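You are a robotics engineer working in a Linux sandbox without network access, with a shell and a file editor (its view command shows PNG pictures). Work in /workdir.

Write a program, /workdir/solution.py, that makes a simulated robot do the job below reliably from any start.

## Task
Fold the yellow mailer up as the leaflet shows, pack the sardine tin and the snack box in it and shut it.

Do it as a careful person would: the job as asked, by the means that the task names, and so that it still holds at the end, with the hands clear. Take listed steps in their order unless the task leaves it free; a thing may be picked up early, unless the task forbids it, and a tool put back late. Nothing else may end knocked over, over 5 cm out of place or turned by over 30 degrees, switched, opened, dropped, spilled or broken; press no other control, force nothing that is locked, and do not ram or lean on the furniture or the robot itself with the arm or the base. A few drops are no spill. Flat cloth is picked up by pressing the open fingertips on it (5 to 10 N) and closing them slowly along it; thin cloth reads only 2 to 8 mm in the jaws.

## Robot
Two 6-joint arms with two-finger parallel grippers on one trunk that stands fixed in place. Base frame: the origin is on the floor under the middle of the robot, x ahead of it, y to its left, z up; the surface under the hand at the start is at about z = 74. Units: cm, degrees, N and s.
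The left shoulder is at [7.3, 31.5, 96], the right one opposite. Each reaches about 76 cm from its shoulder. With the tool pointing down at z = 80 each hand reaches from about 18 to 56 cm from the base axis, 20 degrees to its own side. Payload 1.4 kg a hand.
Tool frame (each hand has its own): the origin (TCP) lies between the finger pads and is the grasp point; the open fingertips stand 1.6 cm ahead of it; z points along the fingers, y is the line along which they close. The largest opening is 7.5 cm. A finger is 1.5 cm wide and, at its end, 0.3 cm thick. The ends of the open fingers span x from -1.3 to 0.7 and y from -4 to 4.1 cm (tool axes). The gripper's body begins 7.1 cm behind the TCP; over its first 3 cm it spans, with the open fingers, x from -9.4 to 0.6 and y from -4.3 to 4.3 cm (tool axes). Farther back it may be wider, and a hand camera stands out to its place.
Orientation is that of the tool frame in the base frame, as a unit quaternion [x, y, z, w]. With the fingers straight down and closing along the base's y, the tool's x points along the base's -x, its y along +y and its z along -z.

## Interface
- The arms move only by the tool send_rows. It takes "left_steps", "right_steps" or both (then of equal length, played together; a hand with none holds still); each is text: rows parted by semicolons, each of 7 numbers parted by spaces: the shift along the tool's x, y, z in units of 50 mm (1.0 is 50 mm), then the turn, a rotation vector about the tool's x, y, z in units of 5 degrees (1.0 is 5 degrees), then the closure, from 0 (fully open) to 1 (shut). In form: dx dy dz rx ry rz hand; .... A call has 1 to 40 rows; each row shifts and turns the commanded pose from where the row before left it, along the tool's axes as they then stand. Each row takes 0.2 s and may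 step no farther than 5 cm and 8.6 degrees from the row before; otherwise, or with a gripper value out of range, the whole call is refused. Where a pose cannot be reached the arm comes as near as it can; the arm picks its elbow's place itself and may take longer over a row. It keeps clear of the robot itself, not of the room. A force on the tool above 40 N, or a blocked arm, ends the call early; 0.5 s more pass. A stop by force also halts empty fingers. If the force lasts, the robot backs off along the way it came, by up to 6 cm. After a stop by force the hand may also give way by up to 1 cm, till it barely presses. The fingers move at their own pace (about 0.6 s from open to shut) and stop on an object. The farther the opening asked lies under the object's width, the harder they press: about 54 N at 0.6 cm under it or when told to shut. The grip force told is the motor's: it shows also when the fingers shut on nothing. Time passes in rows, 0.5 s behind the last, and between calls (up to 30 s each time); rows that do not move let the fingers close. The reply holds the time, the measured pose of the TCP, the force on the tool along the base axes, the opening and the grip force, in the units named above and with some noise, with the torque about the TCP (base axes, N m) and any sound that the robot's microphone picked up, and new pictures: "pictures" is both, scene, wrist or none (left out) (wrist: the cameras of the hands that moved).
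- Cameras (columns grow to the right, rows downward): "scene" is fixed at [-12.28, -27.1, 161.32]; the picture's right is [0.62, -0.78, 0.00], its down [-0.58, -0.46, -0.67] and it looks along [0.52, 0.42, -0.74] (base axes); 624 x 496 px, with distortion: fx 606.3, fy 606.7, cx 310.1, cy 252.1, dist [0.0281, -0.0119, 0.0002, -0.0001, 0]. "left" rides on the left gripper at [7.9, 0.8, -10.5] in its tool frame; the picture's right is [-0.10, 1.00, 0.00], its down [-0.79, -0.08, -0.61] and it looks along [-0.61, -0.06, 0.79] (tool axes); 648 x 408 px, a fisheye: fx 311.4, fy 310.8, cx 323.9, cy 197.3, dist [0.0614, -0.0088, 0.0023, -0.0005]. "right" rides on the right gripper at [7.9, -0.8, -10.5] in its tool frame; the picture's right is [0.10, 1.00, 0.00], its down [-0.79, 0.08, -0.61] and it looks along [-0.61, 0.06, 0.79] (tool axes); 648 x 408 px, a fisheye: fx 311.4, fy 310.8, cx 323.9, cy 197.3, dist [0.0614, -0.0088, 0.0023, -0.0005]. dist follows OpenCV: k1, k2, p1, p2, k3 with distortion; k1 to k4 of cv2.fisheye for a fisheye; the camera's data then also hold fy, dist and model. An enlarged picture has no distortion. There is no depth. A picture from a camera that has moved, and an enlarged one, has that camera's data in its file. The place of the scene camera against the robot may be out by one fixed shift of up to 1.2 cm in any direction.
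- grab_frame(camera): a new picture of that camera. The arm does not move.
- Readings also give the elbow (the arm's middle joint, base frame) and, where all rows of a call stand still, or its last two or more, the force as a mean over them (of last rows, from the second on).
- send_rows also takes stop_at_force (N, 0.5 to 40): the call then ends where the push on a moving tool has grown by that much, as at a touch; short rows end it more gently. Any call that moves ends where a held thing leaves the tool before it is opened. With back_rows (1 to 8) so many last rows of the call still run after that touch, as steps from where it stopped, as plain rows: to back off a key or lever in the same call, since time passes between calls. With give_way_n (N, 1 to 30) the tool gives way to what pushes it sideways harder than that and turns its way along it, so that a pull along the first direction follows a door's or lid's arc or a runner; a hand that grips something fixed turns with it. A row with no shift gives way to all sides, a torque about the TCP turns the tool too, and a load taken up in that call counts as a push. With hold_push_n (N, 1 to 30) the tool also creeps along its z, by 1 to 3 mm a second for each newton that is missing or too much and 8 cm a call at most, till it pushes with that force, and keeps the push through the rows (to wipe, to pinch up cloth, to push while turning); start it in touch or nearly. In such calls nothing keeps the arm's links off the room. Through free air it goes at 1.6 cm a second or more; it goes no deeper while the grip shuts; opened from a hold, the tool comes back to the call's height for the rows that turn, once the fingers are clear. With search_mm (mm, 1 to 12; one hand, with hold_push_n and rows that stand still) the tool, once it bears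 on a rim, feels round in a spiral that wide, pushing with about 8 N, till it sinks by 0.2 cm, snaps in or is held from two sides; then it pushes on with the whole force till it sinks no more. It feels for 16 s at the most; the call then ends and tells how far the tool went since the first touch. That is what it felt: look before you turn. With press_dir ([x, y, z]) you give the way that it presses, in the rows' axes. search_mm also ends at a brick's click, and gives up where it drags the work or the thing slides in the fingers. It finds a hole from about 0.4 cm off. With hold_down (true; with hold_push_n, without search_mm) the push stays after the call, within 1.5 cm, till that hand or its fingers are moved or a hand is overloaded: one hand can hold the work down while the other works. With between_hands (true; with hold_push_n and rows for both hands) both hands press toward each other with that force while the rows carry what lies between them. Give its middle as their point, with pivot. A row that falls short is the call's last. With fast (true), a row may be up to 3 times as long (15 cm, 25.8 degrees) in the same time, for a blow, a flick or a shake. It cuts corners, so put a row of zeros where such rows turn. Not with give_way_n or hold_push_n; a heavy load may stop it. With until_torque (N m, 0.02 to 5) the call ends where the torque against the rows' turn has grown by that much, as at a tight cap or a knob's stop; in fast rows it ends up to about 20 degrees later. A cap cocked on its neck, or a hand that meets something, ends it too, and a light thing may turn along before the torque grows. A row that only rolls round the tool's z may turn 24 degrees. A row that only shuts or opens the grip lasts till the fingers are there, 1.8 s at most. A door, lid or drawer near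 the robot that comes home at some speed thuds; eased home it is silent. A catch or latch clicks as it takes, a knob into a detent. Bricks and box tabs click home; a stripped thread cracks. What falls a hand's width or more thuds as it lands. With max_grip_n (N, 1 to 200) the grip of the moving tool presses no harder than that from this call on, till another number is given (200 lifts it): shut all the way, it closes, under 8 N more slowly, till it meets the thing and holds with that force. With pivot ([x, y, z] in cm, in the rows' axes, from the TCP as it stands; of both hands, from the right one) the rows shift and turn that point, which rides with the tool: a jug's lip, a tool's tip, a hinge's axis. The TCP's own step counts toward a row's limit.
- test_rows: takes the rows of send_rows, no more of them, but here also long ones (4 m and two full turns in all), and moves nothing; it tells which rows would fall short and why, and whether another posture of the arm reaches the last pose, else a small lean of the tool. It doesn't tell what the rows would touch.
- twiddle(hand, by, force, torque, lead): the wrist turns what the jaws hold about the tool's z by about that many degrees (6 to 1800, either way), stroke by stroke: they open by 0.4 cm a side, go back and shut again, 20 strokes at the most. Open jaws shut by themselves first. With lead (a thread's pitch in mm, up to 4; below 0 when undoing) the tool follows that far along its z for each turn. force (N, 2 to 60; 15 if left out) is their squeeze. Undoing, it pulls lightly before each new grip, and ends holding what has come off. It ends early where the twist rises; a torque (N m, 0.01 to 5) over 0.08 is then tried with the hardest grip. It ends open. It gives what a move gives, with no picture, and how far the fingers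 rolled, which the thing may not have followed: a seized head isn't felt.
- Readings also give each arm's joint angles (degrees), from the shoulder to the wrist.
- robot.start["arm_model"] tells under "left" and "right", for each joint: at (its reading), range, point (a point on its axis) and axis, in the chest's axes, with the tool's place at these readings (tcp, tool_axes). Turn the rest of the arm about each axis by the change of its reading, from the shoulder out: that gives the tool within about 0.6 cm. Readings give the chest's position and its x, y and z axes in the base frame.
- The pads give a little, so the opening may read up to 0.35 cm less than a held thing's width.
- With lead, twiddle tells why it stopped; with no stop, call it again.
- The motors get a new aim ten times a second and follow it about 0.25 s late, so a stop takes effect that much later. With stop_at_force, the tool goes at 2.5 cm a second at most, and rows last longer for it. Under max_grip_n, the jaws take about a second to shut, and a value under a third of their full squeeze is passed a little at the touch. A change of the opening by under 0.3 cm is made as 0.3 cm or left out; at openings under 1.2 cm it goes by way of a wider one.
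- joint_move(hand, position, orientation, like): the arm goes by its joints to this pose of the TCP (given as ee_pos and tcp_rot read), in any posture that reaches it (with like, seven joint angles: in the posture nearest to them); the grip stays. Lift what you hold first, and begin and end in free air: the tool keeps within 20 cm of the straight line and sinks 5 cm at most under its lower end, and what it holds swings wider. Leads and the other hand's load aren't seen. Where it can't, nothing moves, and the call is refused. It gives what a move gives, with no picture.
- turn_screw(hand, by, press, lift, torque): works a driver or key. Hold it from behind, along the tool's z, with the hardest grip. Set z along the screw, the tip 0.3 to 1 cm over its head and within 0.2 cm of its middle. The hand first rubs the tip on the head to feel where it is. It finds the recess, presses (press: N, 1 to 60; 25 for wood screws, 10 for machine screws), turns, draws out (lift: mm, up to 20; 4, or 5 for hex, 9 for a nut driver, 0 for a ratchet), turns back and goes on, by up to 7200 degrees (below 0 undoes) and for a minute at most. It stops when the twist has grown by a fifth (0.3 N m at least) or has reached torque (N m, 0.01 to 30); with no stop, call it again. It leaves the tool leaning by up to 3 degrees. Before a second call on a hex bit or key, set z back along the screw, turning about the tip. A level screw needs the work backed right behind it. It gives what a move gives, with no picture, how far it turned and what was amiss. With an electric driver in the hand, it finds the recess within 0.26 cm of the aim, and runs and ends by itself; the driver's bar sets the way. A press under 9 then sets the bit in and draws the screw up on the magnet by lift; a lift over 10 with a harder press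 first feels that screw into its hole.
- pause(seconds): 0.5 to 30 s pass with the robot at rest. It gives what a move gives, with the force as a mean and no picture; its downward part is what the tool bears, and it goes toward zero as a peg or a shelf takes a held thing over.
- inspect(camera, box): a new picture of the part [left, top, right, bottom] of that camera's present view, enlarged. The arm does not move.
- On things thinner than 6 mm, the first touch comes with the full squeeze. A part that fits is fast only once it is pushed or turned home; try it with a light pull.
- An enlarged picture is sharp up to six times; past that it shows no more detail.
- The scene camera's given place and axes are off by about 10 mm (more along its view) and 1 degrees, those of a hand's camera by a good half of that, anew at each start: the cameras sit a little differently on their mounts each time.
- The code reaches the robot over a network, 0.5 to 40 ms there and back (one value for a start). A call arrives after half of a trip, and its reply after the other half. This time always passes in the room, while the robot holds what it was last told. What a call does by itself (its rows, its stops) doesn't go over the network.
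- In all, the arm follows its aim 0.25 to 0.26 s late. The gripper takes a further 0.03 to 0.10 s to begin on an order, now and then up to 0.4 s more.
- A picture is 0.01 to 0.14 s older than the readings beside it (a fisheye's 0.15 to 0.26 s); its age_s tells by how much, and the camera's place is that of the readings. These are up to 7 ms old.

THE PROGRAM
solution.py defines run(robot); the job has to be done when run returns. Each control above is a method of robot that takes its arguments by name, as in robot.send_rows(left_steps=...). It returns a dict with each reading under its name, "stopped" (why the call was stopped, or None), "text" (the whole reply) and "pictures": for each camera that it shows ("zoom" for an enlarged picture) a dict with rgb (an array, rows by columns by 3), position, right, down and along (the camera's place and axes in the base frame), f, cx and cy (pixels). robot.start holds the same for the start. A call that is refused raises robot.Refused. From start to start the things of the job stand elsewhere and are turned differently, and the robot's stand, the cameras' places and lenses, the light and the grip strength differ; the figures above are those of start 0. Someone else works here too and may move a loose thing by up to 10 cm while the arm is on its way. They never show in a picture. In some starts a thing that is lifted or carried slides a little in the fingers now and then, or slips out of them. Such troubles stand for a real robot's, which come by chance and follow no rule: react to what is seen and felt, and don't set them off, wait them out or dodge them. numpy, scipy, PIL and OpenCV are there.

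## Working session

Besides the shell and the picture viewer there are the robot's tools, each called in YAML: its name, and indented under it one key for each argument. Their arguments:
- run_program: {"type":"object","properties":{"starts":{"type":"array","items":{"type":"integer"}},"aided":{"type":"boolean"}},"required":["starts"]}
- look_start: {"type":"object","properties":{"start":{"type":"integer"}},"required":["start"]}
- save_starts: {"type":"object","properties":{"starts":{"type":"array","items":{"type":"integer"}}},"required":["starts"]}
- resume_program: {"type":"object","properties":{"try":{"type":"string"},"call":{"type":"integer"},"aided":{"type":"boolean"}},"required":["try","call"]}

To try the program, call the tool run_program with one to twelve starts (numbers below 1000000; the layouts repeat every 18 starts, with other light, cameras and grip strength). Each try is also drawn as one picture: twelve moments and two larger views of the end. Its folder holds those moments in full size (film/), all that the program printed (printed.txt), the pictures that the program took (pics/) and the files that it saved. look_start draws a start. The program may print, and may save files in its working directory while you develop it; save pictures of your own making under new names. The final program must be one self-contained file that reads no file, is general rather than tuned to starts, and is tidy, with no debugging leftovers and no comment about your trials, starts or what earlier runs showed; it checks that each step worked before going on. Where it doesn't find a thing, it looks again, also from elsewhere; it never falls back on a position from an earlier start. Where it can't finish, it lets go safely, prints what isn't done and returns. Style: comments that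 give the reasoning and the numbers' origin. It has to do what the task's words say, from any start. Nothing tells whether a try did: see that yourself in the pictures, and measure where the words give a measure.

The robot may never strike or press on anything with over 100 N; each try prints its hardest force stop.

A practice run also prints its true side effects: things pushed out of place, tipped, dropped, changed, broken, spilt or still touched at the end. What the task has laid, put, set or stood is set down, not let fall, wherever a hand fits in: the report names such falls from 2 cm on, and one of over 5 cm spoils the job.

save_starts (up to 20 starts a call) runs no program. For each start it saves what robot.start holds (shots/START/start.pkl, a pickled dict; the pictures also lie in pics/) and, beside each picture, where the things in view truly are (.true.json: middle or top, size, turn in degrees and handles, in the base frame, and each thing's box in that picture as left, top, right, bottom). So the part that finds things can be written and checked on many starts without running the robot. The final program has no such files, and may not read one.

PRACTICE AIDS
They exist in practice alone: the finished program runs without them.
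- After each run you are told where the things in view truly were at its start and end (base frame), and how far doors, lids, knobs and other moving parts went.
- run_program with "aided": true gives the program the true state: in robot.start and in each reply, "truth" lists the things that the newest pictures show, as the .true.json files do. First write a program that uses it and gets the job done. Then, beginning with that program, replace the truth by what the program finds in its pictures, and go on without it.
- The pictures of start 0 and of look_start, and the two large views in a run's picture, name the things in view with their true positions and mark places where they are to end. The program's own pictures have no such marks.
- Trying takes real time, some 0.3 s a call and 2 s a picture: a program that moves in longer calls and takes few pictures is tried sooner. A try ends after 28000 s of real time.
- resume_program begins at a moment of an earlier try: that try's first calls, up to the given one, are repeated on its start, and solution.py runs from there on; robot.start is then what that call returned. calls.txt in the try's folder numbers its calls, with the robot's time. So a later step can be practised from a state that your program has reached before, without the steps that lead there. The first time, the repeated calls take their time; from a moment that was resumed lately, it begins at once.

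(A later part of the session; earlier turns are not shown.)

```bash
cd /workdir; sed -n 420,805p src/p5_job.py
```

```text
            if not 0.65 < arm.opening < 1.05:
                raise Trouble(f"the {arm.name} wall doesn't fold double")
            self.jaws(arm, 0, 10)
            press(0, 10, 17)
            press(1.4, 14, hardest)         # the pads' friction would take up half of the push
            self.go(arm, side_grip(1.4, 1.6), step=0.5)
            if self.clicks:
                return
        raise Trouble(f"the {arm.name} tabs don't click")

    def fold_wing(self, arm):
        self.hold_for(arm, 40.5)
        self.locate(arm, "lid")
        aside = way([2, 22, 12], across(65), 5)
        self.travel(arm, [beside(), aside])
        ways = [wing_push(*row) for row in WING_PUSH]
        self.reach(arm, ways[0])
        self.go(arm, ways[1:], step=1.5)
        self.go(arm, wing_pinch(3.2), step=1, still=1)
        self.jaws(arm, 1.7, 20)
        self.wait(4)
        self.jaws(arm, 3.2)
        self.go(arm, [wing_push(*row[:4]) for row in WING_PUSH[:4:-1]], step=1, still=2)
        self.go(arm, [wing_push(60, 5, 0.6, 7.5), aside], step=1.5)
        self.angles[arm.name + " wing"] = 93
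        self.follow()
        self.travel(arm, beside())
        self.carry(40.5, -1.5, -6)
        self.let_go()
        # From its own side the wing shows against the lid; the other hand sees it against the room.
        self.locate(self.other(arm), arm.name + " wing")
        self.travel(self.other(arm), beside())
        self.require(arm.name + " wing", 84)

    def place_backstop(self, arm):
        """Its wrist can't swing far behind the mailer: one that stands turned that way is nudged straight."""
        ways = [way([10, 19, 8], slanted(20), 0), backstop().moved(pose([3, 14, 1])), backstop().moved(pose([3, 0, 0.5])), backstop()]
        for swing in range(0, 45, 3):
            path = self.placed({arm: [w.moved(about(backstop().point, rot(z=swing))) for w in ways]})[arm]
            if min(arm.margin(w) for w in path) > 8:
                break
        self.travel(arm, beside())
        self.fly(arm, path[:-1])
        self.settle({arm: path[-1]}, step=1)
        self.backstop = path

    def remove_backstop(self, arm):
        self.fly(arm, self.backstop[-2::-1])
        self.travel(arm, beside())

    def prop_mailer(self, arm):
        """The other hand becomes the backstop, and this one looks how the lid stands."""
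        prop = self.other(arm)
        if self.backstop is None:
            self.place_backstop(prop)
        self.locate(arm, "lid", "tuck")
        if abs(self.where(prop)[0] - backstop().point[0]) > 1.2 or self.where(prop)[2] > 5:
            self.rest(arm)
            if self.where(prop)[2] < 5:
                self.remove_backstop(prop)
            self.place_backstop(prop)
            self.locate(arm, "lid", "tuck")

    def fold_tuck(self, arm):
        """It is only bent so far that it stays at 40 degrees: what holds the lid shut is this flap's spring."""
        self.prop_mailer(arm)
        self.travel(arm, [tuck_grip(0, 4, 7).moved(pose([-5, 3, 0])), tuck_grip(0, 4, 5)])
        self.reach(arm, tuck_grip(0, 4))
        self.jaws(arm, 0, 30)
        if not 0.1 < arm.opening < 0.5:
            raise Trouble("the tuck flap is not between the fingers")
        self.go(arm, [tuck_grip(angle).but(torque=[0, -angle / 400, 0]) for angle in (20, 40, 60, 80)], turn=4)
        self.wait(3)
        self.go(arm, [tuck_grip(60), tuck_grip(44)], turn=4)
        self.jaws(arm, 3)
        self.go(arm, tuck_grip(44, 3, 9))
        self.angles["tuck"] = 41

    def shut(self, arm):
        self.prop_mailer(arm)
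        if 35 < self.angles["lid"] < 72:
            self.reopen(arm)
        if self.angles["lid"] < 10 and self.angles["tuck"] > 52:
            self.ease_lid(arm)
        if self.angles["lid"] < 72:
            self.tuck_in(arm, self.other(arm))
        self.require("lid", 72)         # with its flap outside, it springs back to about 55 degrees
        self.travel(arm, lid_press(0, 12))
        self.reach(arm, lid_press(0, 10))
        for press in (6, 14):
            self.go(arm, lid_press(press), step=1, still=2)
        height = self.where(arm)[2]
        self.go(arm, lid_press(0, 9))
        self.remove_backstop(self.other(arm))
        if height > 7.3:            # a shut lid's top is 6.6 cm high
            raise Trouble("the lid doesn't go down")
        self.angles.update(lid=90, tuck=90)
        self.locate(arm, "lid")
        self.require("lid", 79)

    def ease_lid(self, arm):
        """A flap that has been bent far is too soft to draw an unbent lid along, so the lid is bent first."""
        self.travel(arm, [way([-3, 8, 26], slanted(45, 25, -30), 7.5), edge_push(0, 2, 8)])
        self.reach(arm, edge_push(0, 1.5))
        # Pushed mostly from above, the mailer neither slides nor tips.
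        self.go(arm, [edge_push(lid).but(force=[ahead, 0, -down]) for lid, ahead, down in
                      ((0, -1, 9), (10, -1.5, 10), (20, 0, 9), (35, 1, 6), (52, 1, 5))], step=0.7)
        self.wait(2)
        self.go(arm, [edge_push(35), edge_push(15, 1), edge_push(15, 1, 8)], step=1.5)
        self.angles["lid"] = 20
        self.prop_mailer(arm)

    def reopen(self, arm):
        """A lid that has been down gives way too readily for its flap to be bent, so it is bent back first."""
        lid, tuck = self.angles["lid"], self.angles["tuck"]
        self.travel(arm, [way([-9, 6, 22], across(25, -35), 7.5), edge_lift(lid, tuck, 2, 5)])
        self.reach(arm, edge_lift(lid, tuck, 2))
        self.go(arm, [edge_lift(a, tuck - (lid - a) / 8) for a in np.linspace(lid, -15, 6)], step=1.5)
        self.wait(5)
        self.go(arm, [edge_lift(10, tuck, 1, 1), edge_lift(20, tuck, 3, 5)])
        self.angles["lid"] = 20
        self.prop_mailer(arm)

    def tuck_in(self, arm, prop):
        """The flap's end passes inside the front wall only if it is bent by 105 degrees or more."""
        box, propped, stop = self.box, apply(inv(self.box) @ prop.true(), TIP)[0], prop.aim

        def push(w, **options):
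            """The backstop meets the push; as far as it yields, the mailer has moved."""
            self.box = box @ pose([max(0, apply(inv(box) @ prop.true(), TIP)[0] - propped), 0, 0])
            self.settle({arm: w.moved(self.box), prop: stop.but(force=-max(0, w.force[0]) * box[:3, 0])},
                        **{"tries": 2, "within": 0.45, "gain": 0.6, "step": 1, "turn": 4, **options})

        lid, tuck = (np.clip(self.angles[name], *span) for name, span in (("lid", (0, 40)), ("tuck", (41, 80))))
        self.travel(arm, [way([-3, 8, 26], slanted(45, 25, -30), 7.5), tuck_push(lid, tuck, -28, 7.5, 3)])
        self.reach(arm, tuck_push(lid, tuck, -28, 7.5, 1))
        self.angles.update(lid=50, tuck=60)         # as they spring back if this goes wrong
        for a, b, *hand in TUCK_PUSH:           # creases that are bent already have less far to go, and are softer
            w = tuck_push(np.interp(a, [0, 44], [lid, 44]), np.interp(b, [41, 106], [tuck, 106]), *hand)
            push(w.but(force=tuck_force(a, b) * (0.6 if lid > 10 else 1)), tries=3 if b > 90 else 2)
        # Wherever the fingertip lies on it, the flap is bent by 112 degrees once that is 11.2 cm from the lid's crease.
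        for tuck in (107, 116, 122, 128):
            push(corner_pinch(45, tuck), tries=1)
            tip = self.where(arm, arm.aim.pt) - HINGE
            if tuck > 110 and length(tip[::2]) < 11.2:
                break
        # Held so, the corner swings down till the fingertip is just over the front wall.
        pinched, arm.trim = arm.aim.but(T=inv(self.box) @ arm.true()), np.zeros(6)
        for angle in np.linspace(0, np.degrees(np.arctan2(tip[2], -tip[0])) - 3, 4)[1:]:
            push(pinched.moved(about(HINGE, rot(y=-angle))))
        for row in DRIVE:
            push(lid_drive(*row))
        arm.trim = np.zeros(6)
        self.move({arm: arm.aim.but(force=[0, 0, 0]).moved(pose([0, 0, 9]))}, step=1.5)
        self.angles.update(lid=86, tuck=90)
        self.locate(arm, "lid", "tuck")

    # ---- the goods

    def hunt(self, item, views=()):
        """Finds the item in these pictures, or else by looking round, first where it was last."""
        found = [f for f in (find_item(view, item) for view in views) if f]
        last = 0 if item.frame is None else item.frame[1, 3]
        for y in sorted((sign * y for y in LOOKOUTS for sign in (1, -1)), key=lambda y: abs(y - 7 * np.sign(y) - last)):
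            if not found:
                found = [f for f in (find_item(view, item) for view in (self.look_out(y), self.look_from_scene())) if f]
        if not found:
            raise Trouble(f"the {item.name} is not to be seen")
        item.frame = min(found, key=lambda f: f[1])[0]

    def awkward(self, arm, ways):
        """Infinite if a pose is out of reach or at the robot's body; else the more the hand may hit, the higher."""
        corners = np.concatenate([apply(w.T, HAND_CORNERS) for w in ways])
        margin = min(arm.margin(w) for w in ways)
        if margin < 4 or (corners[:, 0] + 9 * (np.abs(corners[:, 1]) > 42)).min() < 17.5:
            return np.inf
        low = corners[(corners[:, 2] < TABLE + 12) & (corners[:, 0] > 30)]           # nearer by, what isn't bench is air
        return 10 / margin + (1 - map_coordinates(self.free, [low[:, 0] - MAP_X[0], low[:, 1] - MAP_Y[0]], order=1)).sum()

    def slide(self, item):
        """An item that no hand can take is drawn nearer by the fingertips."""
        top = item.frame[:3, 3] + [0, 0, 2]
        arm = self.left if top[1] > 0 else self.right
        shift = np.array([46, 24 * arm.sign, top[2]]) - top
        shift *= min(1, 14 / length(shift))
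        choices = []
        for lean in (0, 20, 42):
            for roll in (0, 45, -45, 90, -90):
                touch = way(top, self.viewpoint(arm, top, -lean, 0, 0, 0).T[:3, :3] @ rot(z=roll), 2.2)
                choices.append([touch.moved(pose(d)) for d in ([0, 0, 7], [0, 0, 0.7], [0, 0, 0], shift, shift + [0, 0, 7])])
        ways = min(choices, key=lambda ways: self.awkward(arm, ways))
        if self.awkward(arm, ways) == np.inf:
            raise Trouble(f"the {item.name} is out of reach")
        self.fly(arm, ways[0])
        seen = find_item(self.look(arm), item, expected=True)
        if seen and length(seen[0][:2, 3] - top[:2]) > 1:
            item.frame = seen[0]
            return
        self.settle({arm: ways[1]})
        self.move({arm: ways[2].but(force=[0, 0, -4])}, step=0.2)
        self.move({arm: ways[3].but(force=[0, 0, -4])}, step=1)
        self.move({arm: [ways[3], ways[4]]})
        item.frame = pose(shift) @ item.frame
        self.hunt(item, [self.look(arm)])

    def pick(self, item):
        """Takes the item by its long sides and gives the arm and its lean, or None if it has to try again."""
        def grasp(turn, lean, back):
            """Drawn back, the hand also stands off to its camera's side, which brings the item to the picture's middle."""
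            w = way([0, 0, 0.55 + 0.6 * sind(lean)], rot(z=turn) @ along(0, -lean), 7.5).moved(item.frame)
            return w.but(T=w.T @ pose([np.interp(back, [3.5, 5.5, 11], [0, 1.5, 3]), 0, -back]))

        cost, arm, turn, lean = min(((self.awkward(arm, [grasp(turn, lean, back) for back in (0, 11)]) + abs(lean - 15) / 30 - arm.sign,
                                      arm, turn, lean) for arm in self.arms for turn in (0, 180) for lean in (0, 15, 24, 33, 42)),
                                    key=lambda choice: choice[0])
        if cost == np.inf:
            return self.slide(item)
        self.rest(self.other(arm))
        for back in (11, 5.5):          # it may have been moved while the arm was on its way
            self.fly(arm, grasp(turn, lean, back))
            seen = find_item(self.look(arm), item, expected=True)
            if not seen:
                self.rest(arm)
                return self.hunt(item, [self.look(arm)])
            change = inv(item.frame) @ seen[0]
            item.frame = seen[0] @ flat(0, 0, 180 * (change[0, 0] < 0), 0)
            if length(change[:2, 3]) > 3 or abs(change[0, 1]) > sind(12):
                return None
        self.settle({arm: grasp(turn, lean, 3.5)})
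        self.settle({arm: grasp(turn, lean, 0)}, step=1.5)
        self.jaws(arm, 0, item.grip)
        if abs(arm.opening - item.width + 0.1) < 0.4:
            return arm, lean
        self.release(arm, 7.5)

    def release(self, arm, gap):
        self.jaws(arm, gap)
        up = arm.aim.but(force=[0, 0, 0]).moved(pose([0, 0, 8]))
        self.move({arm: up if arm.margin(up) > 4 else up.but(T=arm.aim.T @ pose([0, 0, -8]))})

    def deliver(self, item, route):
        """Carries the item along route(arm, lean) and sets it down at its end. Gives the arm that did."""
        held = next(filter(None, (self.pick(item) for _ in range(8))), None)
        if not held:
            raise Trouble(f"the {item.name} can't be got hold of")
        arm, (*path, down) = held[0], route(*held)
        arm.trim = np.zeros(6)
        try:
            self.move({arm: [arm.aim.moved(pose([0, 0, CARRY]))] + path}, step=2.5, turn=5)
            self.settle({arm: path[-1]})
            self.settle({arm: down.moved(pose([0, 0, 1.1]))}, step=1.5)
            self.move({arm: down.but(force=[0, 0, -2])}, step=0.4, still=1)
            if arm.opening < item.width - 0.6:
                raise Trouble(f"the {item.name} has slipped out")
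        except Trouble:
            if arm.opening > item.width - 0.6:      # still held: it is set down on whatever is under it
                with suppress(Trouble):
                    self.move({arm: arm.aim.moved(pose([0, 0, TABLE + 0.5 - arm.aim.point[2]]))}, step=0.5, stop_at_force=6)
            raise
        finally:
            item.frame = flat(*arm.aim.point[:2], heading(arm.aim.T))
            self.release(arm, item.width + 0.7)
        return arm

    def park(self, item, y):
        """The left hand lays it on the free bench to the far left. What it can't reach is first put in the middle."""
        def bare(x):
            return self.free[int(x - 7 - MAP_X[0]):int(x + 11 - MAP_X[0]), int(y - 5 - MAP_Y[0]):int(y + 6 - MAP_Y[0])].mean()

        def route(arm, lean):
            """Passing the shoulder, a leaning hand turns so that its camera keeps off the robot's body."""
            x = max(range(30, 41), key=lambda x: bare(x) - 0.002 * abs(x - 33))
            points = [(36, 25, CARRY, -1.2 * lean), (x, 38, CARRY, -1.2 * lean), (x, y, CARRY, 0), (x, y, 0, 0)]
            return [way([px, py, TABLE + 0.3 + z], rot(z=turn) @ along(0, -lean))
                    for px, py, z, turn in (points if arm is self.left else [(38, -2, CARRY, 0), (38, -2, 0.1, 0)])]

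        for _ in range(3):
            if self.deliver(item, route) is self.left:
                return
        raise Trouble(f"the {item.name} stays in the way")

    def pack(self, item, level):
        def route(arm, lean):
            places = (-3, 30, CARRY), (-2.5, 19, 9), (-2, 0, 9), (0, 0, 9), (0, 0, level + 0.3)
            return self.placed({arm: [way(place, across(lean, -4)) for place in places]})[arm]

        def packed():
            """Whether its colour covers 15 square cm inside the walls; lying free, it shows 30 to 45."""
            view = self.locate(self.left, "lid")
            cells = [[x, y, level + 2] for x in np.arange(-5.5, 6, 0.5) for y in np.arange(-9, 9.5, 0.5)]
            self.shown = view.at(getattr(view, item.colour) > 0.33, apply(self.box, cells)).sum() / 4  # DEV
            return view.at(getattr(view, item.colour) > 0.33, apply(self.box, cells)).sum() / 4 > 15

        if self.holder:
            self.carry(40, -3, 0)
            self.let_go()
        self.rest(self.right)
        if not packed():
            self.rest(self.left)
            arm = self.deliver(item, route)
            self.travel(arm, [way([-4, 0, 13], across(20, -4)), beside()])
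            self.rest(self.right)
            if not packed():
                raise Trouble(f"the {item.name} is not in the mailer")

    # ---- all in order

    def measure_room(self):
        """How far the bench is free: ahead, to the left and to the right."""
        cells = np.stack(np.meshgrid(MAP_X, MAP_Y, indexing="ij"), -1)
        bare = seen = 0
        for view in self.views:         # the steeper a view, the more it counts
            weight = 1 / (1 + (length(cells - view.camera[:2, 3]) / (view.camera[2, 3] - TABLE)) ** 2)
            bare, seen = bare + weight * view.from_above(view.green), seen + weight * view.from_above(~(view.dark | view.yellow))
        free = (bare > 0.65 * seen) | (cv2.dilate(footprint(self.box).astype(np.uint8), np.ones((5, 5))) > 0)
        for item in self.items:
            free |= length(cells - item.frame[:2, 3]) < 8.5
        free = cv2.morphologyEx(free.astype(np.float32), cv2.MORPH_CLOSE, np.ones((3, 3)))
        self.free = cv2.blur(cv2.morphologyEx(free, cv2.MORPH_OPEN, np.ones((7, 7))), (3, 3))      # narrow gaps don't count
        ahead = self.free[:, np.abs(MAP_Y) < 24].mean(1)
        aside = self.free[(MAP_X > 42) & (MAP_X < 58)].mean(0)
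        self.room = {"far": min(MAP_X[(MAP_X > 56) & (ahead < 0.93)], default=MAP_X[-1]),
                     "left": min(MAP_Y[(MAP_Y > 20) & (aside < 0.85)], default=MAP_Y[-1]),
                     "right": max(MAP_Y[(MAP_Y < -20) & (aside < 0.5)], default=MAP_Y[0])}

    def prepare(self):
        self.search()
        self.survey(FIRST_VIEWS)
        for item in self.items:
            self.hunt(item, self.views[::-1])
        self.measure_room()

    def turn_blank(self):
        self.rest(*self.arms)
        self.bring(*SLANT)
        self.survey(SECOND_VIEWS)

    def steps(self):
        left, right, (tin, snack) = self.left, self.right, self.items
        return [("find the things", self.prepare), ("lay the sardine tin aside", self.park, tin, 47),
                ("lay the snack box aside", self.park, snack, 58), ("turn the blank", self.turn_blank),
                ("raise the front wall", self.raise_front_wall),
                ("crease the back wall", self.break_back_crease), ("raise the back wall", self.raise_back_wall),
                ("fold in the right ears", self.fold_ears, right), ("lock the right wall", self.roll_side, right),
                ("fold in the left ears", self.fold_ears, left), ("lock the left wall", self.roll_side, left),
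                ("pack the sardine tin", self.pack, tin, CARD), ("pack the snack box", self.pack, snack, CARD + 2),
                ("fold in the right wing", self.fold_wing, right), ("fold in the left wing", self.fold_wing, left),
                ("fold in the tuck flap", self.fold_tuck, left), ("shut the lid", self.shut, left)]

    def withdraw(self, arm):
        """From wherever a step broke off: the push ends, the jaws let go, and the hand backs out along its fingers."""
        if 0.1 < arm.opening < 7:
            self.jaws(arm, min(7.5, arm.opening + 2))
        arm.trim, here = np.zeros(6), Way(arm.true(), arm.aim.gap)
        for back in (12, 8, 4, 0) if here.point[2] < TABLE + 19 else ():
            with suppress(Trouble):
                self.move({arm: here.but(T=pose([0, 0, back / 3]) @ here.T @ pose([0, 0, -back]))}, step=1.5, max_grip_n=200)
                break
        with suppress(Trouble):
            self.rest(arm)

    def attempt(self, what, step, *arguments):
        for _ in range(6):
            try:
                step(*arguments)
                return True
            except Trouble as trouble:
                print(f"Trying to {what}: {trouble}.")
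                if self.holder and not 0.1 < self.holder.opening < 0.5:
                    self.holder = None
                for arm in self.arms:
                    if arm is not self.holder:
                        self.withdraw(arm)
        return False

    def run(self):
        steps = self.steps()
        while steps and self.attempt(*steps[0]):
            steps.pop(0)
        for arm in self.arms:
            self.withdraw(arm)
        print("Not done: " + ", ".join(what for what, *_ in steps) if steps else "The mailer is packed and shut.")


def run(robot):
    Job(robot).run()
```

```bash
cd /workdir; cat dev/h.py; cat dev/lg; cat dev/sm; ls runs | tail -12
```

```text
"""harness: logging, truth, save/resume"""
import sol,pickle,sys,time,os
from sol import *
np.set_printoptions(suppress=True,precision=2,linewidth=220)
AB={'front wall':'FW','back wall':'BW','lid':'L','tuck flap':'T'}
for s_ in('left','right'):
    for n_,k_ in(('front ear','FE'),('back ear','BE'),('outer wall','O'),('wall top','P'),('inner wall','I'),('lid wing','W')): AB[f'{s_} {n_}']=s_[0]+k_
class Dev(Job):
    quiet=False
    def __init__(s,robot,load=None):
        s.f=open('log.txt','w');s.n=0;s.truth={};s.now={};s.note(robot.start);s.start=int(os.getcwd().split('start')[-1])
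        if load:
            s.robot,s.reply,s.clicks=robot,robot.start,0
            vars(s).update(pickle.load(open(f'/workdir/runs/{load[0]:03d}_start{s.start}/{load[1]}.state','rb')));s.note(robot.start)
            if isinstance(s.locked,bool): s.locked=[s.right]*s.locked+[s.left]*(load[1]>10)
            for a in s.arms: a.update(robot.start);a.sure=getattr(a,'sure',True)
        else: super().__init__(robot)
    def save(s,name):
        pickle.dump({k:v for k,v in {**vars(s),'views':[]}.items() if k not in('robot','reply','f','start')},open(f'{name}.state','wb'));s.log('SAVED',name,s.n)
    def run(s,first=0,last=99):
        for i,(name,f,*a) in enumerate(s.steps()):
            if first<=i<=last:
                s.save(i)
                if not s.attempt(name,f,*a): s.log('GAVE UP',name);break
                if 'pack' in name: s.log('SHOWN',round(s.shown))
        else: s.save(min(last,i)+1);s.log('DONE')
        if last==99:
            for a in s.arms: s.withdraw(a)
            s.look_from_scene();s.log('END',' '.join(f"{AB.get(n,n)}{t['now']:.0f}" for n,t in sorted(s.truth.items()) if 'now' in t and abs(t['now']-90)>2.5),'t',round(s.reply['time']))
    def attempt(s,name,f,*a):
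        def g(*a):
            try: f(*a)
            except Trouble as e:
                import traceback;s.log('TROUBLE',name,'|',str(e)[:110],[f'{t.name}:{t.lineno}' for t in traceback.extract_tb(e.__traceback__)[1:3]]);raise
        return super().attempt(name,g,*a)
    def log(s,*a): print(*a,file=s.f,flush=True)
    def note(s,r):
        if 'truth' in r: s.now={t['name'].replace('yellow mailer ',''):t for t in r['truth']};s.truth.update(s.now)
    def call(s,control,**k):
        r=super().call(control,**k);s.n+=1;s.note(r)
        if control=='joint_move': s.log('  JOINT',s.n,k['hand'],r['time'],(np.array(k['position'])-r[k['hand']+'_ee_pos']).round(2))
        x=[l for l in r['text'].split('\n') if l and not l.startswith(('time','left_','right_','chest','left joints','right joints','stops so far','stopped in','picture','taken','left:','right:','scene:','zoom:'))]
        s.extra=getattr(s,'extra',[])+([r['stopped']] if r.get('stopped') else [])+[l[:150] for l in x];return r
    def truebox(s):
        t=s.truth['yellow mailer'];return s.gauge@flat(*t['centre'][:2],t['yaw']+90)
    def state(s):
        o=' '.join(f"{AB.get(n,n)}{t['now']:.0f}" for n,t in sorted(s.now.items()) if 'now' in t and abs(t['now'])>1.5 and not(n[0] in'lr' and n!='lid' and abs(t['now']-90)<2.6))
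        t=s.now.get('yellow mailer')
        if t and s.box is not None:
            D=inv(s.box)@s.truebox();o+=f" dM({D[0,3]:.1f},{D[1,3]:.1f},{heading(D):.0f})"+(f"t{t['tilt']}" if t['tilt'] else '')
        for n in('sardine tin','snack box'):
            if n in s.now:
                c=np.array(s.now[n]['centre']);k='_'+n
                if length(c-getattr(s,k,c*0))>1: o+=f" {n[:3]}{c.round(1).tolist()},{s.now[n]['yaw']:.0f}";setattr(s,k,c)
        return o
    def move(s,plan,*a,**k):
        try: return super().move(plan,*a,**k)
        finally:
            f=sys._getframe(1)
            while f.f_code.co_name in('go','fly','travel','move','settle','jaws','reach'): f=f.f_back
            if f.f_code.co_name!='look': s.show(f'{f.f_code.co_name}:{f.f_lineno}',plan)
    def jaws(s,arm,*a):
        super().jaws(arm,*a);s.show('jaws',[arm])
    def show(s,tag,arms=()):
        o='';B=s.box if s.box is not None else np.eye(4)
        for a in arms:
            p=apply(inv(B)@a.true(),a.aim.pt);e=p-apply(inv(B),a.aim.point);F=B[:3,:3].T@s.reply[a.name+'_force']
            o+=f" {a.name[0].upper()}({p[0]:.1f},{p[1]:.1f},{p[2]:.1f})"+(f"e({e[0]:.1f},{e[1]:.1f},{e[2]:.1f})" if length(e)>.35 else '')+(f"F({F[0]:.0f},{F[1]:.0f},{F[2]:.0f})" if length(F)>5 else '')+f" o{a.opening}"
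        s.log(f"#{s.n} {tag} t{s.reply['time']:.0f}{o} | {s.state()}",*s.extra);s.extra=[]
    def look(s,arm):
        v=super().look(arm);pickle.dump(dict(lens=v.lens,camera=v.camera,box=s.box,truth=s.truth,q=arm.q,angles=s.angles,gauge=s.gauge,tag=sys._getframe(1).f_code.co_name),open(f'v{s.n:03d}_{arm.name[0]}.pkl','wb'));return v
    def snap(s,name,c=(0,0,3),half=25):
        v=s.look_from_scene();p=apply(s.box,c);u=v.project(p);k=half*v.lens['f']/length(p-v.camera[:3,3])
        r=s.call('inspect',camera='scene',box=[int(b) for b in(max(0,u[0]-k),max(0,u[1]-k*.8),min(624,u[0]+k),min(496,u[1]+k*.8))]);cv2.imwrite(f's{s.n:03d}_{name}.png',r['pictures']['zoom']['rgb'][:,:,::-1])
    def cam(s,arm,name):
        v=s.look(arm);cv2.imwrite(f's{s.n:03d}_{name}.png',v.lens['rgb'][:,:,::-1]);return v
    def trueangles(s):
        M={'front wall':'front','back wall':'back','lid':'lid','tuck flap':'tuck'}
        for a in('left','right'):
            for n,k in(('front ear',)*2,('back ear',)*2,('outer wall','outer'),('wall top','top'),('inner wall','inner'),('lid wing','wing')): M[f'{a} {n}']=f'{a} {k}'
        return {M[n]:t['now'] for n,t in s.truth.items() if n in M}
    cheat=False;gauge=np.eye(4)
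    def measure(s,view,loose):
        b0=s.box;A0=dict(s.angles);r=super().measure(view,loose)
        if 'yellow mailer' not in s.truth: return r
        T=s.trueangles();D=inv(s.truebox())@s.box;D0=inv(s.truebox())@b0
        s.log(f"  MEASURE err({D[0,3]:.2f},{D[1,3]:.2f},{heading(D):.1f}) prior({D0[0,3]:.1f},{D0[1,3]:.1f},{heading(D0):.0f})",*[f"{n} {A0[n]:.0f}>{s.angles[n]:.1f}/{T.get(n,-99):.1f}" for n in loose],s.fit.count,round(s.fit.share,2),'' if r else 'REJECTED')
        if s.cheat:
            if length(D[:2,3])>.8 or abs(heading(D))>3: s.box=s.truebox();s.log('  CHEAT box')
            for n in loose:
                if n in T and abs(T[n]-s.angles[n])>4: s.angles[n]=T[n];s.log('  CHEAT',n)
        return r
    def survey(s,v):
        t=time.process_time();super().survey(v);s.gauge=np.eye(4);D=inv(s.truebox())@s.box if s.truth else np.eye(4)
        s.log('SURVEY',[sum(v.arm is a and bool(v.blank) for v in s.views) for a in s.arms],'rms',calibrate.rms.round(2),'err',D[:2,3],round(heading(D),1),'cpu',round(time.process_time()-t))
        if s.truth: s.gauge=s.box@inv(s.truebox())@s.gauge
    def measure_room(s):
        super().measure_room();s.log('ROOM',{k:int(v) for k,v in s.room.items()});pickle.dump(([(v.lens,v.camera) for v in s.views],s.box,s.items,s.truth,s.free),open('room.pkl','wb'))
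#!/bin/bash
# lg try start [from-call [to-call]]
f=$(ls -d /workdir/runs/$(printf %03d $((10#$1)))_start$2)/log.txt
awk -v a=${3:-0} -v b=${4:-99999} '/^#/{n=substr($1,2)+0} n>=a&&n<=b' $f | grep -vE '^#[0-9]+ (survey|rest):' | grep -vE '^\s+(~|\^|File "solution|try:)' | cut -c1-${W:-190}
#!/bin/bash
# summary: only notable lines.  sm try start...
t=$1;shift
for s in "$@"; do echo "== $s"; /workdir/dev/lg $t $s | grep -v '^#\|^SAVED' | python3 -c "
import sys,re
for l in sys.stdin:
    m=re.match(r'  MEASURE err\((.*?),(.*?),(.*?)\)',l)
    if m and 'REJ' not in l:
        e=[abs(float(x)) for x in m.groups()];A=[(float(a),float(b)) for a,b in re.findall(r'>(-?[\d.]+)/(-?[\d.]+)',l)]
        if max(e[:2])<.6 and e[2]<2.2 and all(abs(a-b)<4 or min(a,b)>78 and abs(a-b)<9 for a,b in A): continue
    print(l.rstrip()[:150])
"; done
086_start36
086_start40
086_start47
086_start50
086_start53
086_start57
087_start40
087_start42
087_start43
087_start45
087_start52
087_start57
```

```bash
cd /workdir; cat src/p2_box.py src/p4_ways.py
```

```text
# ---------------------------------------------------------------- the mailer
# Its frame: origin under the middle of the floor, X toward the lid, Y to the left. The sizes
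# are measured on the flat blank; a crease turns about the middle of the card's thickness.

CARD = 0.3
HALF_X, RIM, LID_CREASE, TUCK_CREASE = 6.15, 6.4, 12.44, 24.36


def symmetric(half):
    return half + [(x, -y) for x, y in half[::-1] if y]


# name: (parent, a point of the crease, direction away from the crease, outline)
PANELS = {
    "floor": (None, (0, 0), (1, 0), symmetric([(-HALF_X, 10.32), (HALF_X, 10.32)])),
    "front": ("floor", (-HALF_X, 0), (-1, 0),
              symmetric([(-11.31, 0), (-11.45, 0.55), (-11.85, 0.95), (-12.4, 1.1), (-12.4, 10.03), (-HALF_X, 10.03)])),
    "back": ("floor", (HALF_X, 0), (1, 0), symmetric([(HALF_X, 10.03), (LID_CREASE, 10.03)])),
    "lid": ("back", (LID_CREASE, 0), (1, 0), symmetric([(LID_CREASE, 9.25), (TUCK_CREASE, 9.25)])),
    "tuck": ("lid", (TUCK_CREASE, 0), (1, 0),
             symmetric([(TUCK_CREASE, 8.76), (28.0, 8.75), (28.75, 8.57), (29.49, 8.09), (29.93, 7.4), (30.12, 6.65)])),
}
SIDE_PANELS = {
    "front ear": ("front", (-HALF_X, 10), [(-12.19, 10), (-11.96, 13.25), (-10.6, 15.71), (-6.85, 15.71),
                                           (-6.47, 15.35), (-6.47, 10)]),
    "back ear": ("back", (HALF_X, 10), [(6.47, 10), (6.47, 15.35), (6.85, 15.71), (10.66, 15.71), (12.04, 13.25),
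                                        (12.25, 10)]),
    "outer": ("floor", (0, 10.32), [(-6.3, 10.32), (-6.3, 16.65), (6.3, 16.65), (6.3, 10.32)]),
    "top": ("outer", (0, 16.63), [(-5.87, 16.63), (-5.87, 17.31), (5.87, 17.31), (5.87, 16.63)]),
    "inner": ("top", (0, 17.31), [(-5.87, 17.31), (-5.57, 23.37), (-4.55, 23.37), (-4.4, 23.75), (-2.1, 23.75),
                                  (-1.95, 23.37), (1.95, 23.37), (2.1, 23.75), (4.4, 23.75), (4.55, 23.37),
                                  (5.57, 23.37), (5.87, 17.31)]),
    "wing": ("lid", (LID_CREASE, 9.21), [(12.7, 9.21), (12.9, 10.15), (13.29, 11.03), (13.99, 11.91), (15.04, 12.86),
                                         (16.49, 13.85), (17.8, 14.59), (21.88, 14.59), (23.74, 9.21)]),
}
PANELS.update({f"{side} {name}": (f"{side} {parent}" if parent in SIDE_PANELS else parent, (x, sign * y), (0, sign),
                                  [(a, sign * b) for a, b in outline])
               for side, sign in (("left", 1), ("right", -1))
               for name, (parent, (x, y), outline) in SIDE_PANELS.items()})


def fold(angles):
    """For each panel, the motion that takes it from its place in the flat blank to its folded place."""
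    placed = {None: np.eye(4)}
    for name, (parent, crease, (dx, dy), _) in PANELS.items():
        a = angles.get(name, 0)
        placed[name] = placed[parent] @ about([*crease, CARD / 2], rot(a * dy, -a * dx)) if a else placed[parent]
    return placed


def on_panel(name, angles, x, y, off=0.0):
    """The point (x, y) of the flat blank when folded, off cm away from the panel's outer face."""
    return apply(fold(angles)[name], [x, y, -off])


# ---------------------------------------------------------------- strokes
# All in the mailer's frame and for the left hand; the right hand's are their mirror images.

def across(lean=0.0, pitch=0.0):
    """Jaws closing along X. The wrist leans to the hand's own side and, by pitch, toward the lid."""
    return rot(y=pitch) @ rot(-lean) @ rot(z=-90) @ DOWN


def along(lean=0.0, pitch=0.0):
    """The same with the jaws closing along Y."""
    return rot(-lean) @ rot(y=pitch) @ DOWN


def slanted(elevation, azimuth=0.0, spin=0.0):
    """Fingers coming in low from the side, the wrist swung toward the front by azimuth."""
    return rot(z=azimuth) @ along(90 - elevation) @ rot(z=-spin)


def finger(gap, side, x=0.1):
    """The inner edge of one finger's end. For across, side 1 is the finger nearer the lid."""
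    return [x, side * gap / 2, 1.6]


def rolled(angle):
    """The floor tipped up about the back crease."""
    return about([HALF_X, 0, CARD / 2], rot(y=angle))


def heeled(angle):
    """The mailer tipped about the floor's edge on the hand's own side, which lifts the other side."""
    return about([0, 10.32, 0], rot(-angle))


def overlook(swing, y=0, distance=20):
    """The camera looks at the whole mailer from 30 cm away, from the side and by swing from the front."""
    return way([1, y, 5], rot(z=swing) @ across(28), 7.5, pt=[-2, 0, distance]).but(pt=TIP)


def beside():
    """High beside the mailer: the way from one stroke to the next leads through here."""
    return way([-2, 27, 14], rot(z=30) @ across(30), 3)


def pinch(pitch, x=-5.4, z=CARD, gap=7.5, press=0):
    """One fingertip on the floor next to the front crease, the other beyond the front wall's edge."""
    return way([x, 3, z], across(0, pitch), gap, [0, 0, -press], finger(gap, 1))


def wall_grip(angle, gap=None, back=0.0):
    """The front wall between the pads. The hand leans to its own side to leave the middle free."""
    return way([-HALF_X, 4.2 + back * sind(42), 2.55 + back * cosd(42)], across(42), gap).moved(
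        about([-HALF_X, 0, CARD / 2], rot(y=angle - 90)))


def lid_push(angle, r, y, off, elevation, azimuth):
    """Shut fingers behind the lid, r cm from the back crease."""
    return way(on_panel("back", {"back": angle}, HALF_X + r, y, off), slanted(elevation, azimuth), 0)


# They go in flat under the wing and stand up as the lid comes over; the last column is the
# angle to which the holding hand leans the front wall meanwhile, to keep out of the lid's way.
LID_PUSH = [(50, 15, 9.8, 1.5, 17, 0, 105), (75, 14.3, 8.8, 1, 20, 3, 105), (100, 13, 8, 0.7, 28, 6, 90),
            (115, 12, 7.5, 0.6, 40, 8, 75), (128, 11, 7.5, 0.5, 52, 10, 60), (138, 9.6, 7.5, 0.4, 58, 10, 50),
            (147, 8.5, 7.5, 0.3, 62, 10, 46)]


def back_ear_push(wall, angle, u, r, off, azimuth):
    """Shut fingers on the back ear, u cm from its crease and r cm above the floor."""
    point = on_panel("left back ear", {"back": wall, "left back ear": angle}, HALF_X + r, 10 + u, off)
    return way(point, slanted(30, azimuth, 10), 0)


def front_ear_push(angle, u, off, azimuth):
    point = on_panel("left front ear", {"front": 90, "left front ear": angle}, -HALF_X - 3, 10 + u, off)
    return way(point, slanted(42, azimuth, -90), 0)


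# A crease keeps a little over half of its greatest bend, so the ears go to 160 to stay at 90.
# The back ear is pushed low down, where the push doesn't bend its wall back.
BACK_EAR = [(0, 8, 1.5, 1.8, 2), (0, 4.2, 1.5, 1.8, 2), (30, 4.2, 1.5, 0.8, 10), (60, 4.2, 1.5, 0.6, 18),
            (90, 4.2, 1.4, 0.4, 25), (120, 4.2, 1.4, 0.3, 28), (145, 4.3, 1.4, 0.4, 30), (160, 4.4, 1.4, 0.5, 32)]
FRONT_EAR = [(0, 8, 1.6, 5), (0, 4, 1.6, 5), (30, 4.1, 0.6, 5), (60, 4.2, 0.6, 3), (90, 4.2, 0.6, 0),
             (120, 4.2, 0.5, -3), (145, 4.3, 0.4, -6), (160, 4.4, 0.3, -8)]


def side_push(outer, over, u, off, lean, gap, pitch, x):
    """The leading finger under the inner wall, u cm from its crease; over is the bend of both top creases."""
    top = min(0.72 * over, 92)
    point = on_panel("left inner", {"left outer": outer, "left top": top, "left inner": over - top}, x, 17.31 + u, off)
    return way(point, along(lean, pitch), gap, [0, 0, -3 * (over > 80)], finger(gap, -1))


# The shut fingers raise the side; then they open, so that the trailing one stays outside the
# outer wall while the leading one draws the inner wall over and down.
SIDE_PUSH = [(20, 0, 4.4, 1.5, 55, 0, -22, 1), (40, 0, 4.5, 0.7, 55, 0, -28, 1.5), (65, 0, 4.6, 0.3, 52, 0, -38, 2.2),
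             (92, 0, 4.6, 0.1, 46, 3, -45, 2.5), (90, 35, 4.6, 0.1, 40, 6, -45, 2.5), (90, 65, 4.6, 0, 32, 7, -45, 2.5),
             (90, 90, 4.6, 0, 25, 7.2, -45, 2.5), (90, 112, 4.7, 0, 18, 6.5, -45, 2.5),
             (90, 135, 4.9, 0, 10, 5, -45, 2.5), (90, 152, 5.2, 0, 3, 3.8, -45, 2.5)]


def side_catch(y):
    """For a side that has been bent before: the trailing finger raises the outer wall, the other passes over."""
    return way([2.5, y, 3.8], along(52, -45), 7.5, pt=finger(7.5, 1))


def side_grip(gap, z, y=9.9, press=0, pt=TIP):
    """The jaws astride the doubled side wall, so low that the palm lies just over its top."""
    return way([2.5, y, z], along(0, -45), gap).but(force=[0, 0, -press], pt=pt)


PALM = [0.6, 0, -7.1]


def wing_push(angle, u, off, gap, lid=0, push=0):
    """The finger nearer the front leads the wing round; the lid gives way by the angle lid meanwhile."""
    point = on_panel("left wing", {"back": 88.5, "lid": lid, "left wing": angle}, LID_CREASE + 5.2, 9.21 + u, off)
    return way(point, across(72), gap, [-push * cosd(angle), -push * sind(angle), 0], finger(gap, -1))


WING_PUSH = [(0, 8, 1.6, 5), (0, 4, 1.6, 5), (20, 4.2, 0.3, 6, 13, 4), (45, 4.2, 0.3, 7, 16, 4), (70, 4.2, 0.3, 7.5, 11, 4),
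             (95, 4.1, 0.3, 7.5, 3, 4), (120, 4, 0.2, 6.2, 0, 4), (145, 4, 0.1, 4.2, 0, 4)]


def wing_pinch(gap):
    """The wing and the lid between the pads."""
    return way([6.3, 5.2, 11.6], across(72), gap)


def backstop(push=0.0):
    """Shut fingers behind the back wall, so that the mailer can't slide away from the lid's hand."""
    return way([6.9, 1.2, 3.1], slanted(20), 0, [-push, 0, 0])


def lid_angles(lid, tuck=0):
    return {"back": 89.5, "lid": lid, "tuck": tuck}


def tuck_grip(angle, gap=None, back=0.0):
    """The tuck flap of the upright lid between the pads, turned to the angle."""
    lying = way([TUCK_CREASE + 3.3 + back * sind(35), 5.3 + back * cosd(35), CARD / 2], rot(y=90) @ across(55) @ rot(z=180), gap)
    return lying.moved(fold(lid_angles(0, angle))["tuck"])


HINGE = np.array([6.2, 0, 6.44])        # a point of the lid's crease


def on_tuck(lid, tuck, u=3.8, off=0.0):
    return on_panel("tuck", lid_angles(lid, tuck), TUCK_CREASE + u, -3, off)


def tuck_push(lid, tuck, pitch, gap, off=0.0):
    """The front fingertip alone on the tuck flap."""
    return way(on_tuck(lid, tuck, off=off), across(25, pitch), gap, pt=finger(gap, -1, 0.6))


def tuck_force(lid, tuck):
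    """Most of the force that both creases (up to 0.22 N m each) ask of that fingertip."""
    normal = np.interp(tuck, [41, 80, 110], [0, 16, 22]) / 3.8
    lengthwise = (np.interp(lid, [0, 20, 70], [0, 16, 22]) - normal * (3.8 + 11.92 * cosd(tuck))) / (11.92 * sind(tuck))
    return 0.75 * rot(y=-lid - tuck) @ [-normal, 0, lengthwise]


# The lid gives way while the flap bends; along these pairs of angles the fingertip doesn't slide.
# The rear finger keeps off the lid so far: it would squeeze a blunt corner out of the jaws.
TUCK_PUSH = [(10, 45, -26, 7.5), (20, 50, -23, 7.5), (29, 56, -20, 7.5), (35, 66, -17, 7.5), (39, 80, -15, 7.2),
             (42, 94, -14, 6.8), (44, 106, -13, 6.4)]


def corner_pinch(lid, tuck):
    """The front fingertip on the tuck flap and the rear one on the lid."""
    d = on_panel("lid", lid_angles(lid, tuck), TUCK_CREASE - 4.5, -3) - on_tuck(lid, tuck)
    return way(on_tuck(lid, tuck), across(25, -np.degrees(np.arctan2(d[2], d[0]))), length(d), [1.5, 0, -2], finger(length(d), -1, 0.6))


def edge_push(lid, off=0.0, back=0.0):
    """The rear finger's pad on the lid's edge, with the tuck flap between the jaws."""
    return way(on_panel("lid", lid_angles(lid), TUCK_CREASE, -3, off), across(25, -47), 7.5, pt=[0.1, 3.75, back]).but(pt=[0.1, 3.75, 0])


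def edge_lift(lid, tuck, ahead=0.0, above=0.0):
    """The front finger's pad under the end of the tuck flap."""
    return way(on_tuck(lid, tuck, 5.76) + [-ahead, 0, above], across(25, -45), 7.5, pt=[0.1, -3.75, -0.2])


def lid_drive(lid, x, z, gap, press):
    """The front fingertip waits at the rim while the hand pitches, so that the rear one takes the lid down."""
    height = CARD / 2 - (x - HALF_X) * cosd(lid - 0.5) - (z - 6.44) * sind(lid - 0.5)
    pitch = np.degrees(np.arccos(np.clip(height / gap, -1, 1))) - lid
    return way([x, -3, z], across(25, pitch), gap, [0, 0, -press], finger(gap, -1, 0.6))


DRIVE = [(75, -5.6, 7, 6, 2), (81, -6.2, 6.9, 6.3, 3), (85, -6.8, 6.6, 7.2, 3), (89, -7, 6.3, 7.5, 3)]


def lid_press(press, z=6.6):
    """Both fingertips on the shut lid, near its front edge."""
    return way([-3.5, 0, z], across(15), 2, [0, 0, -press])
```

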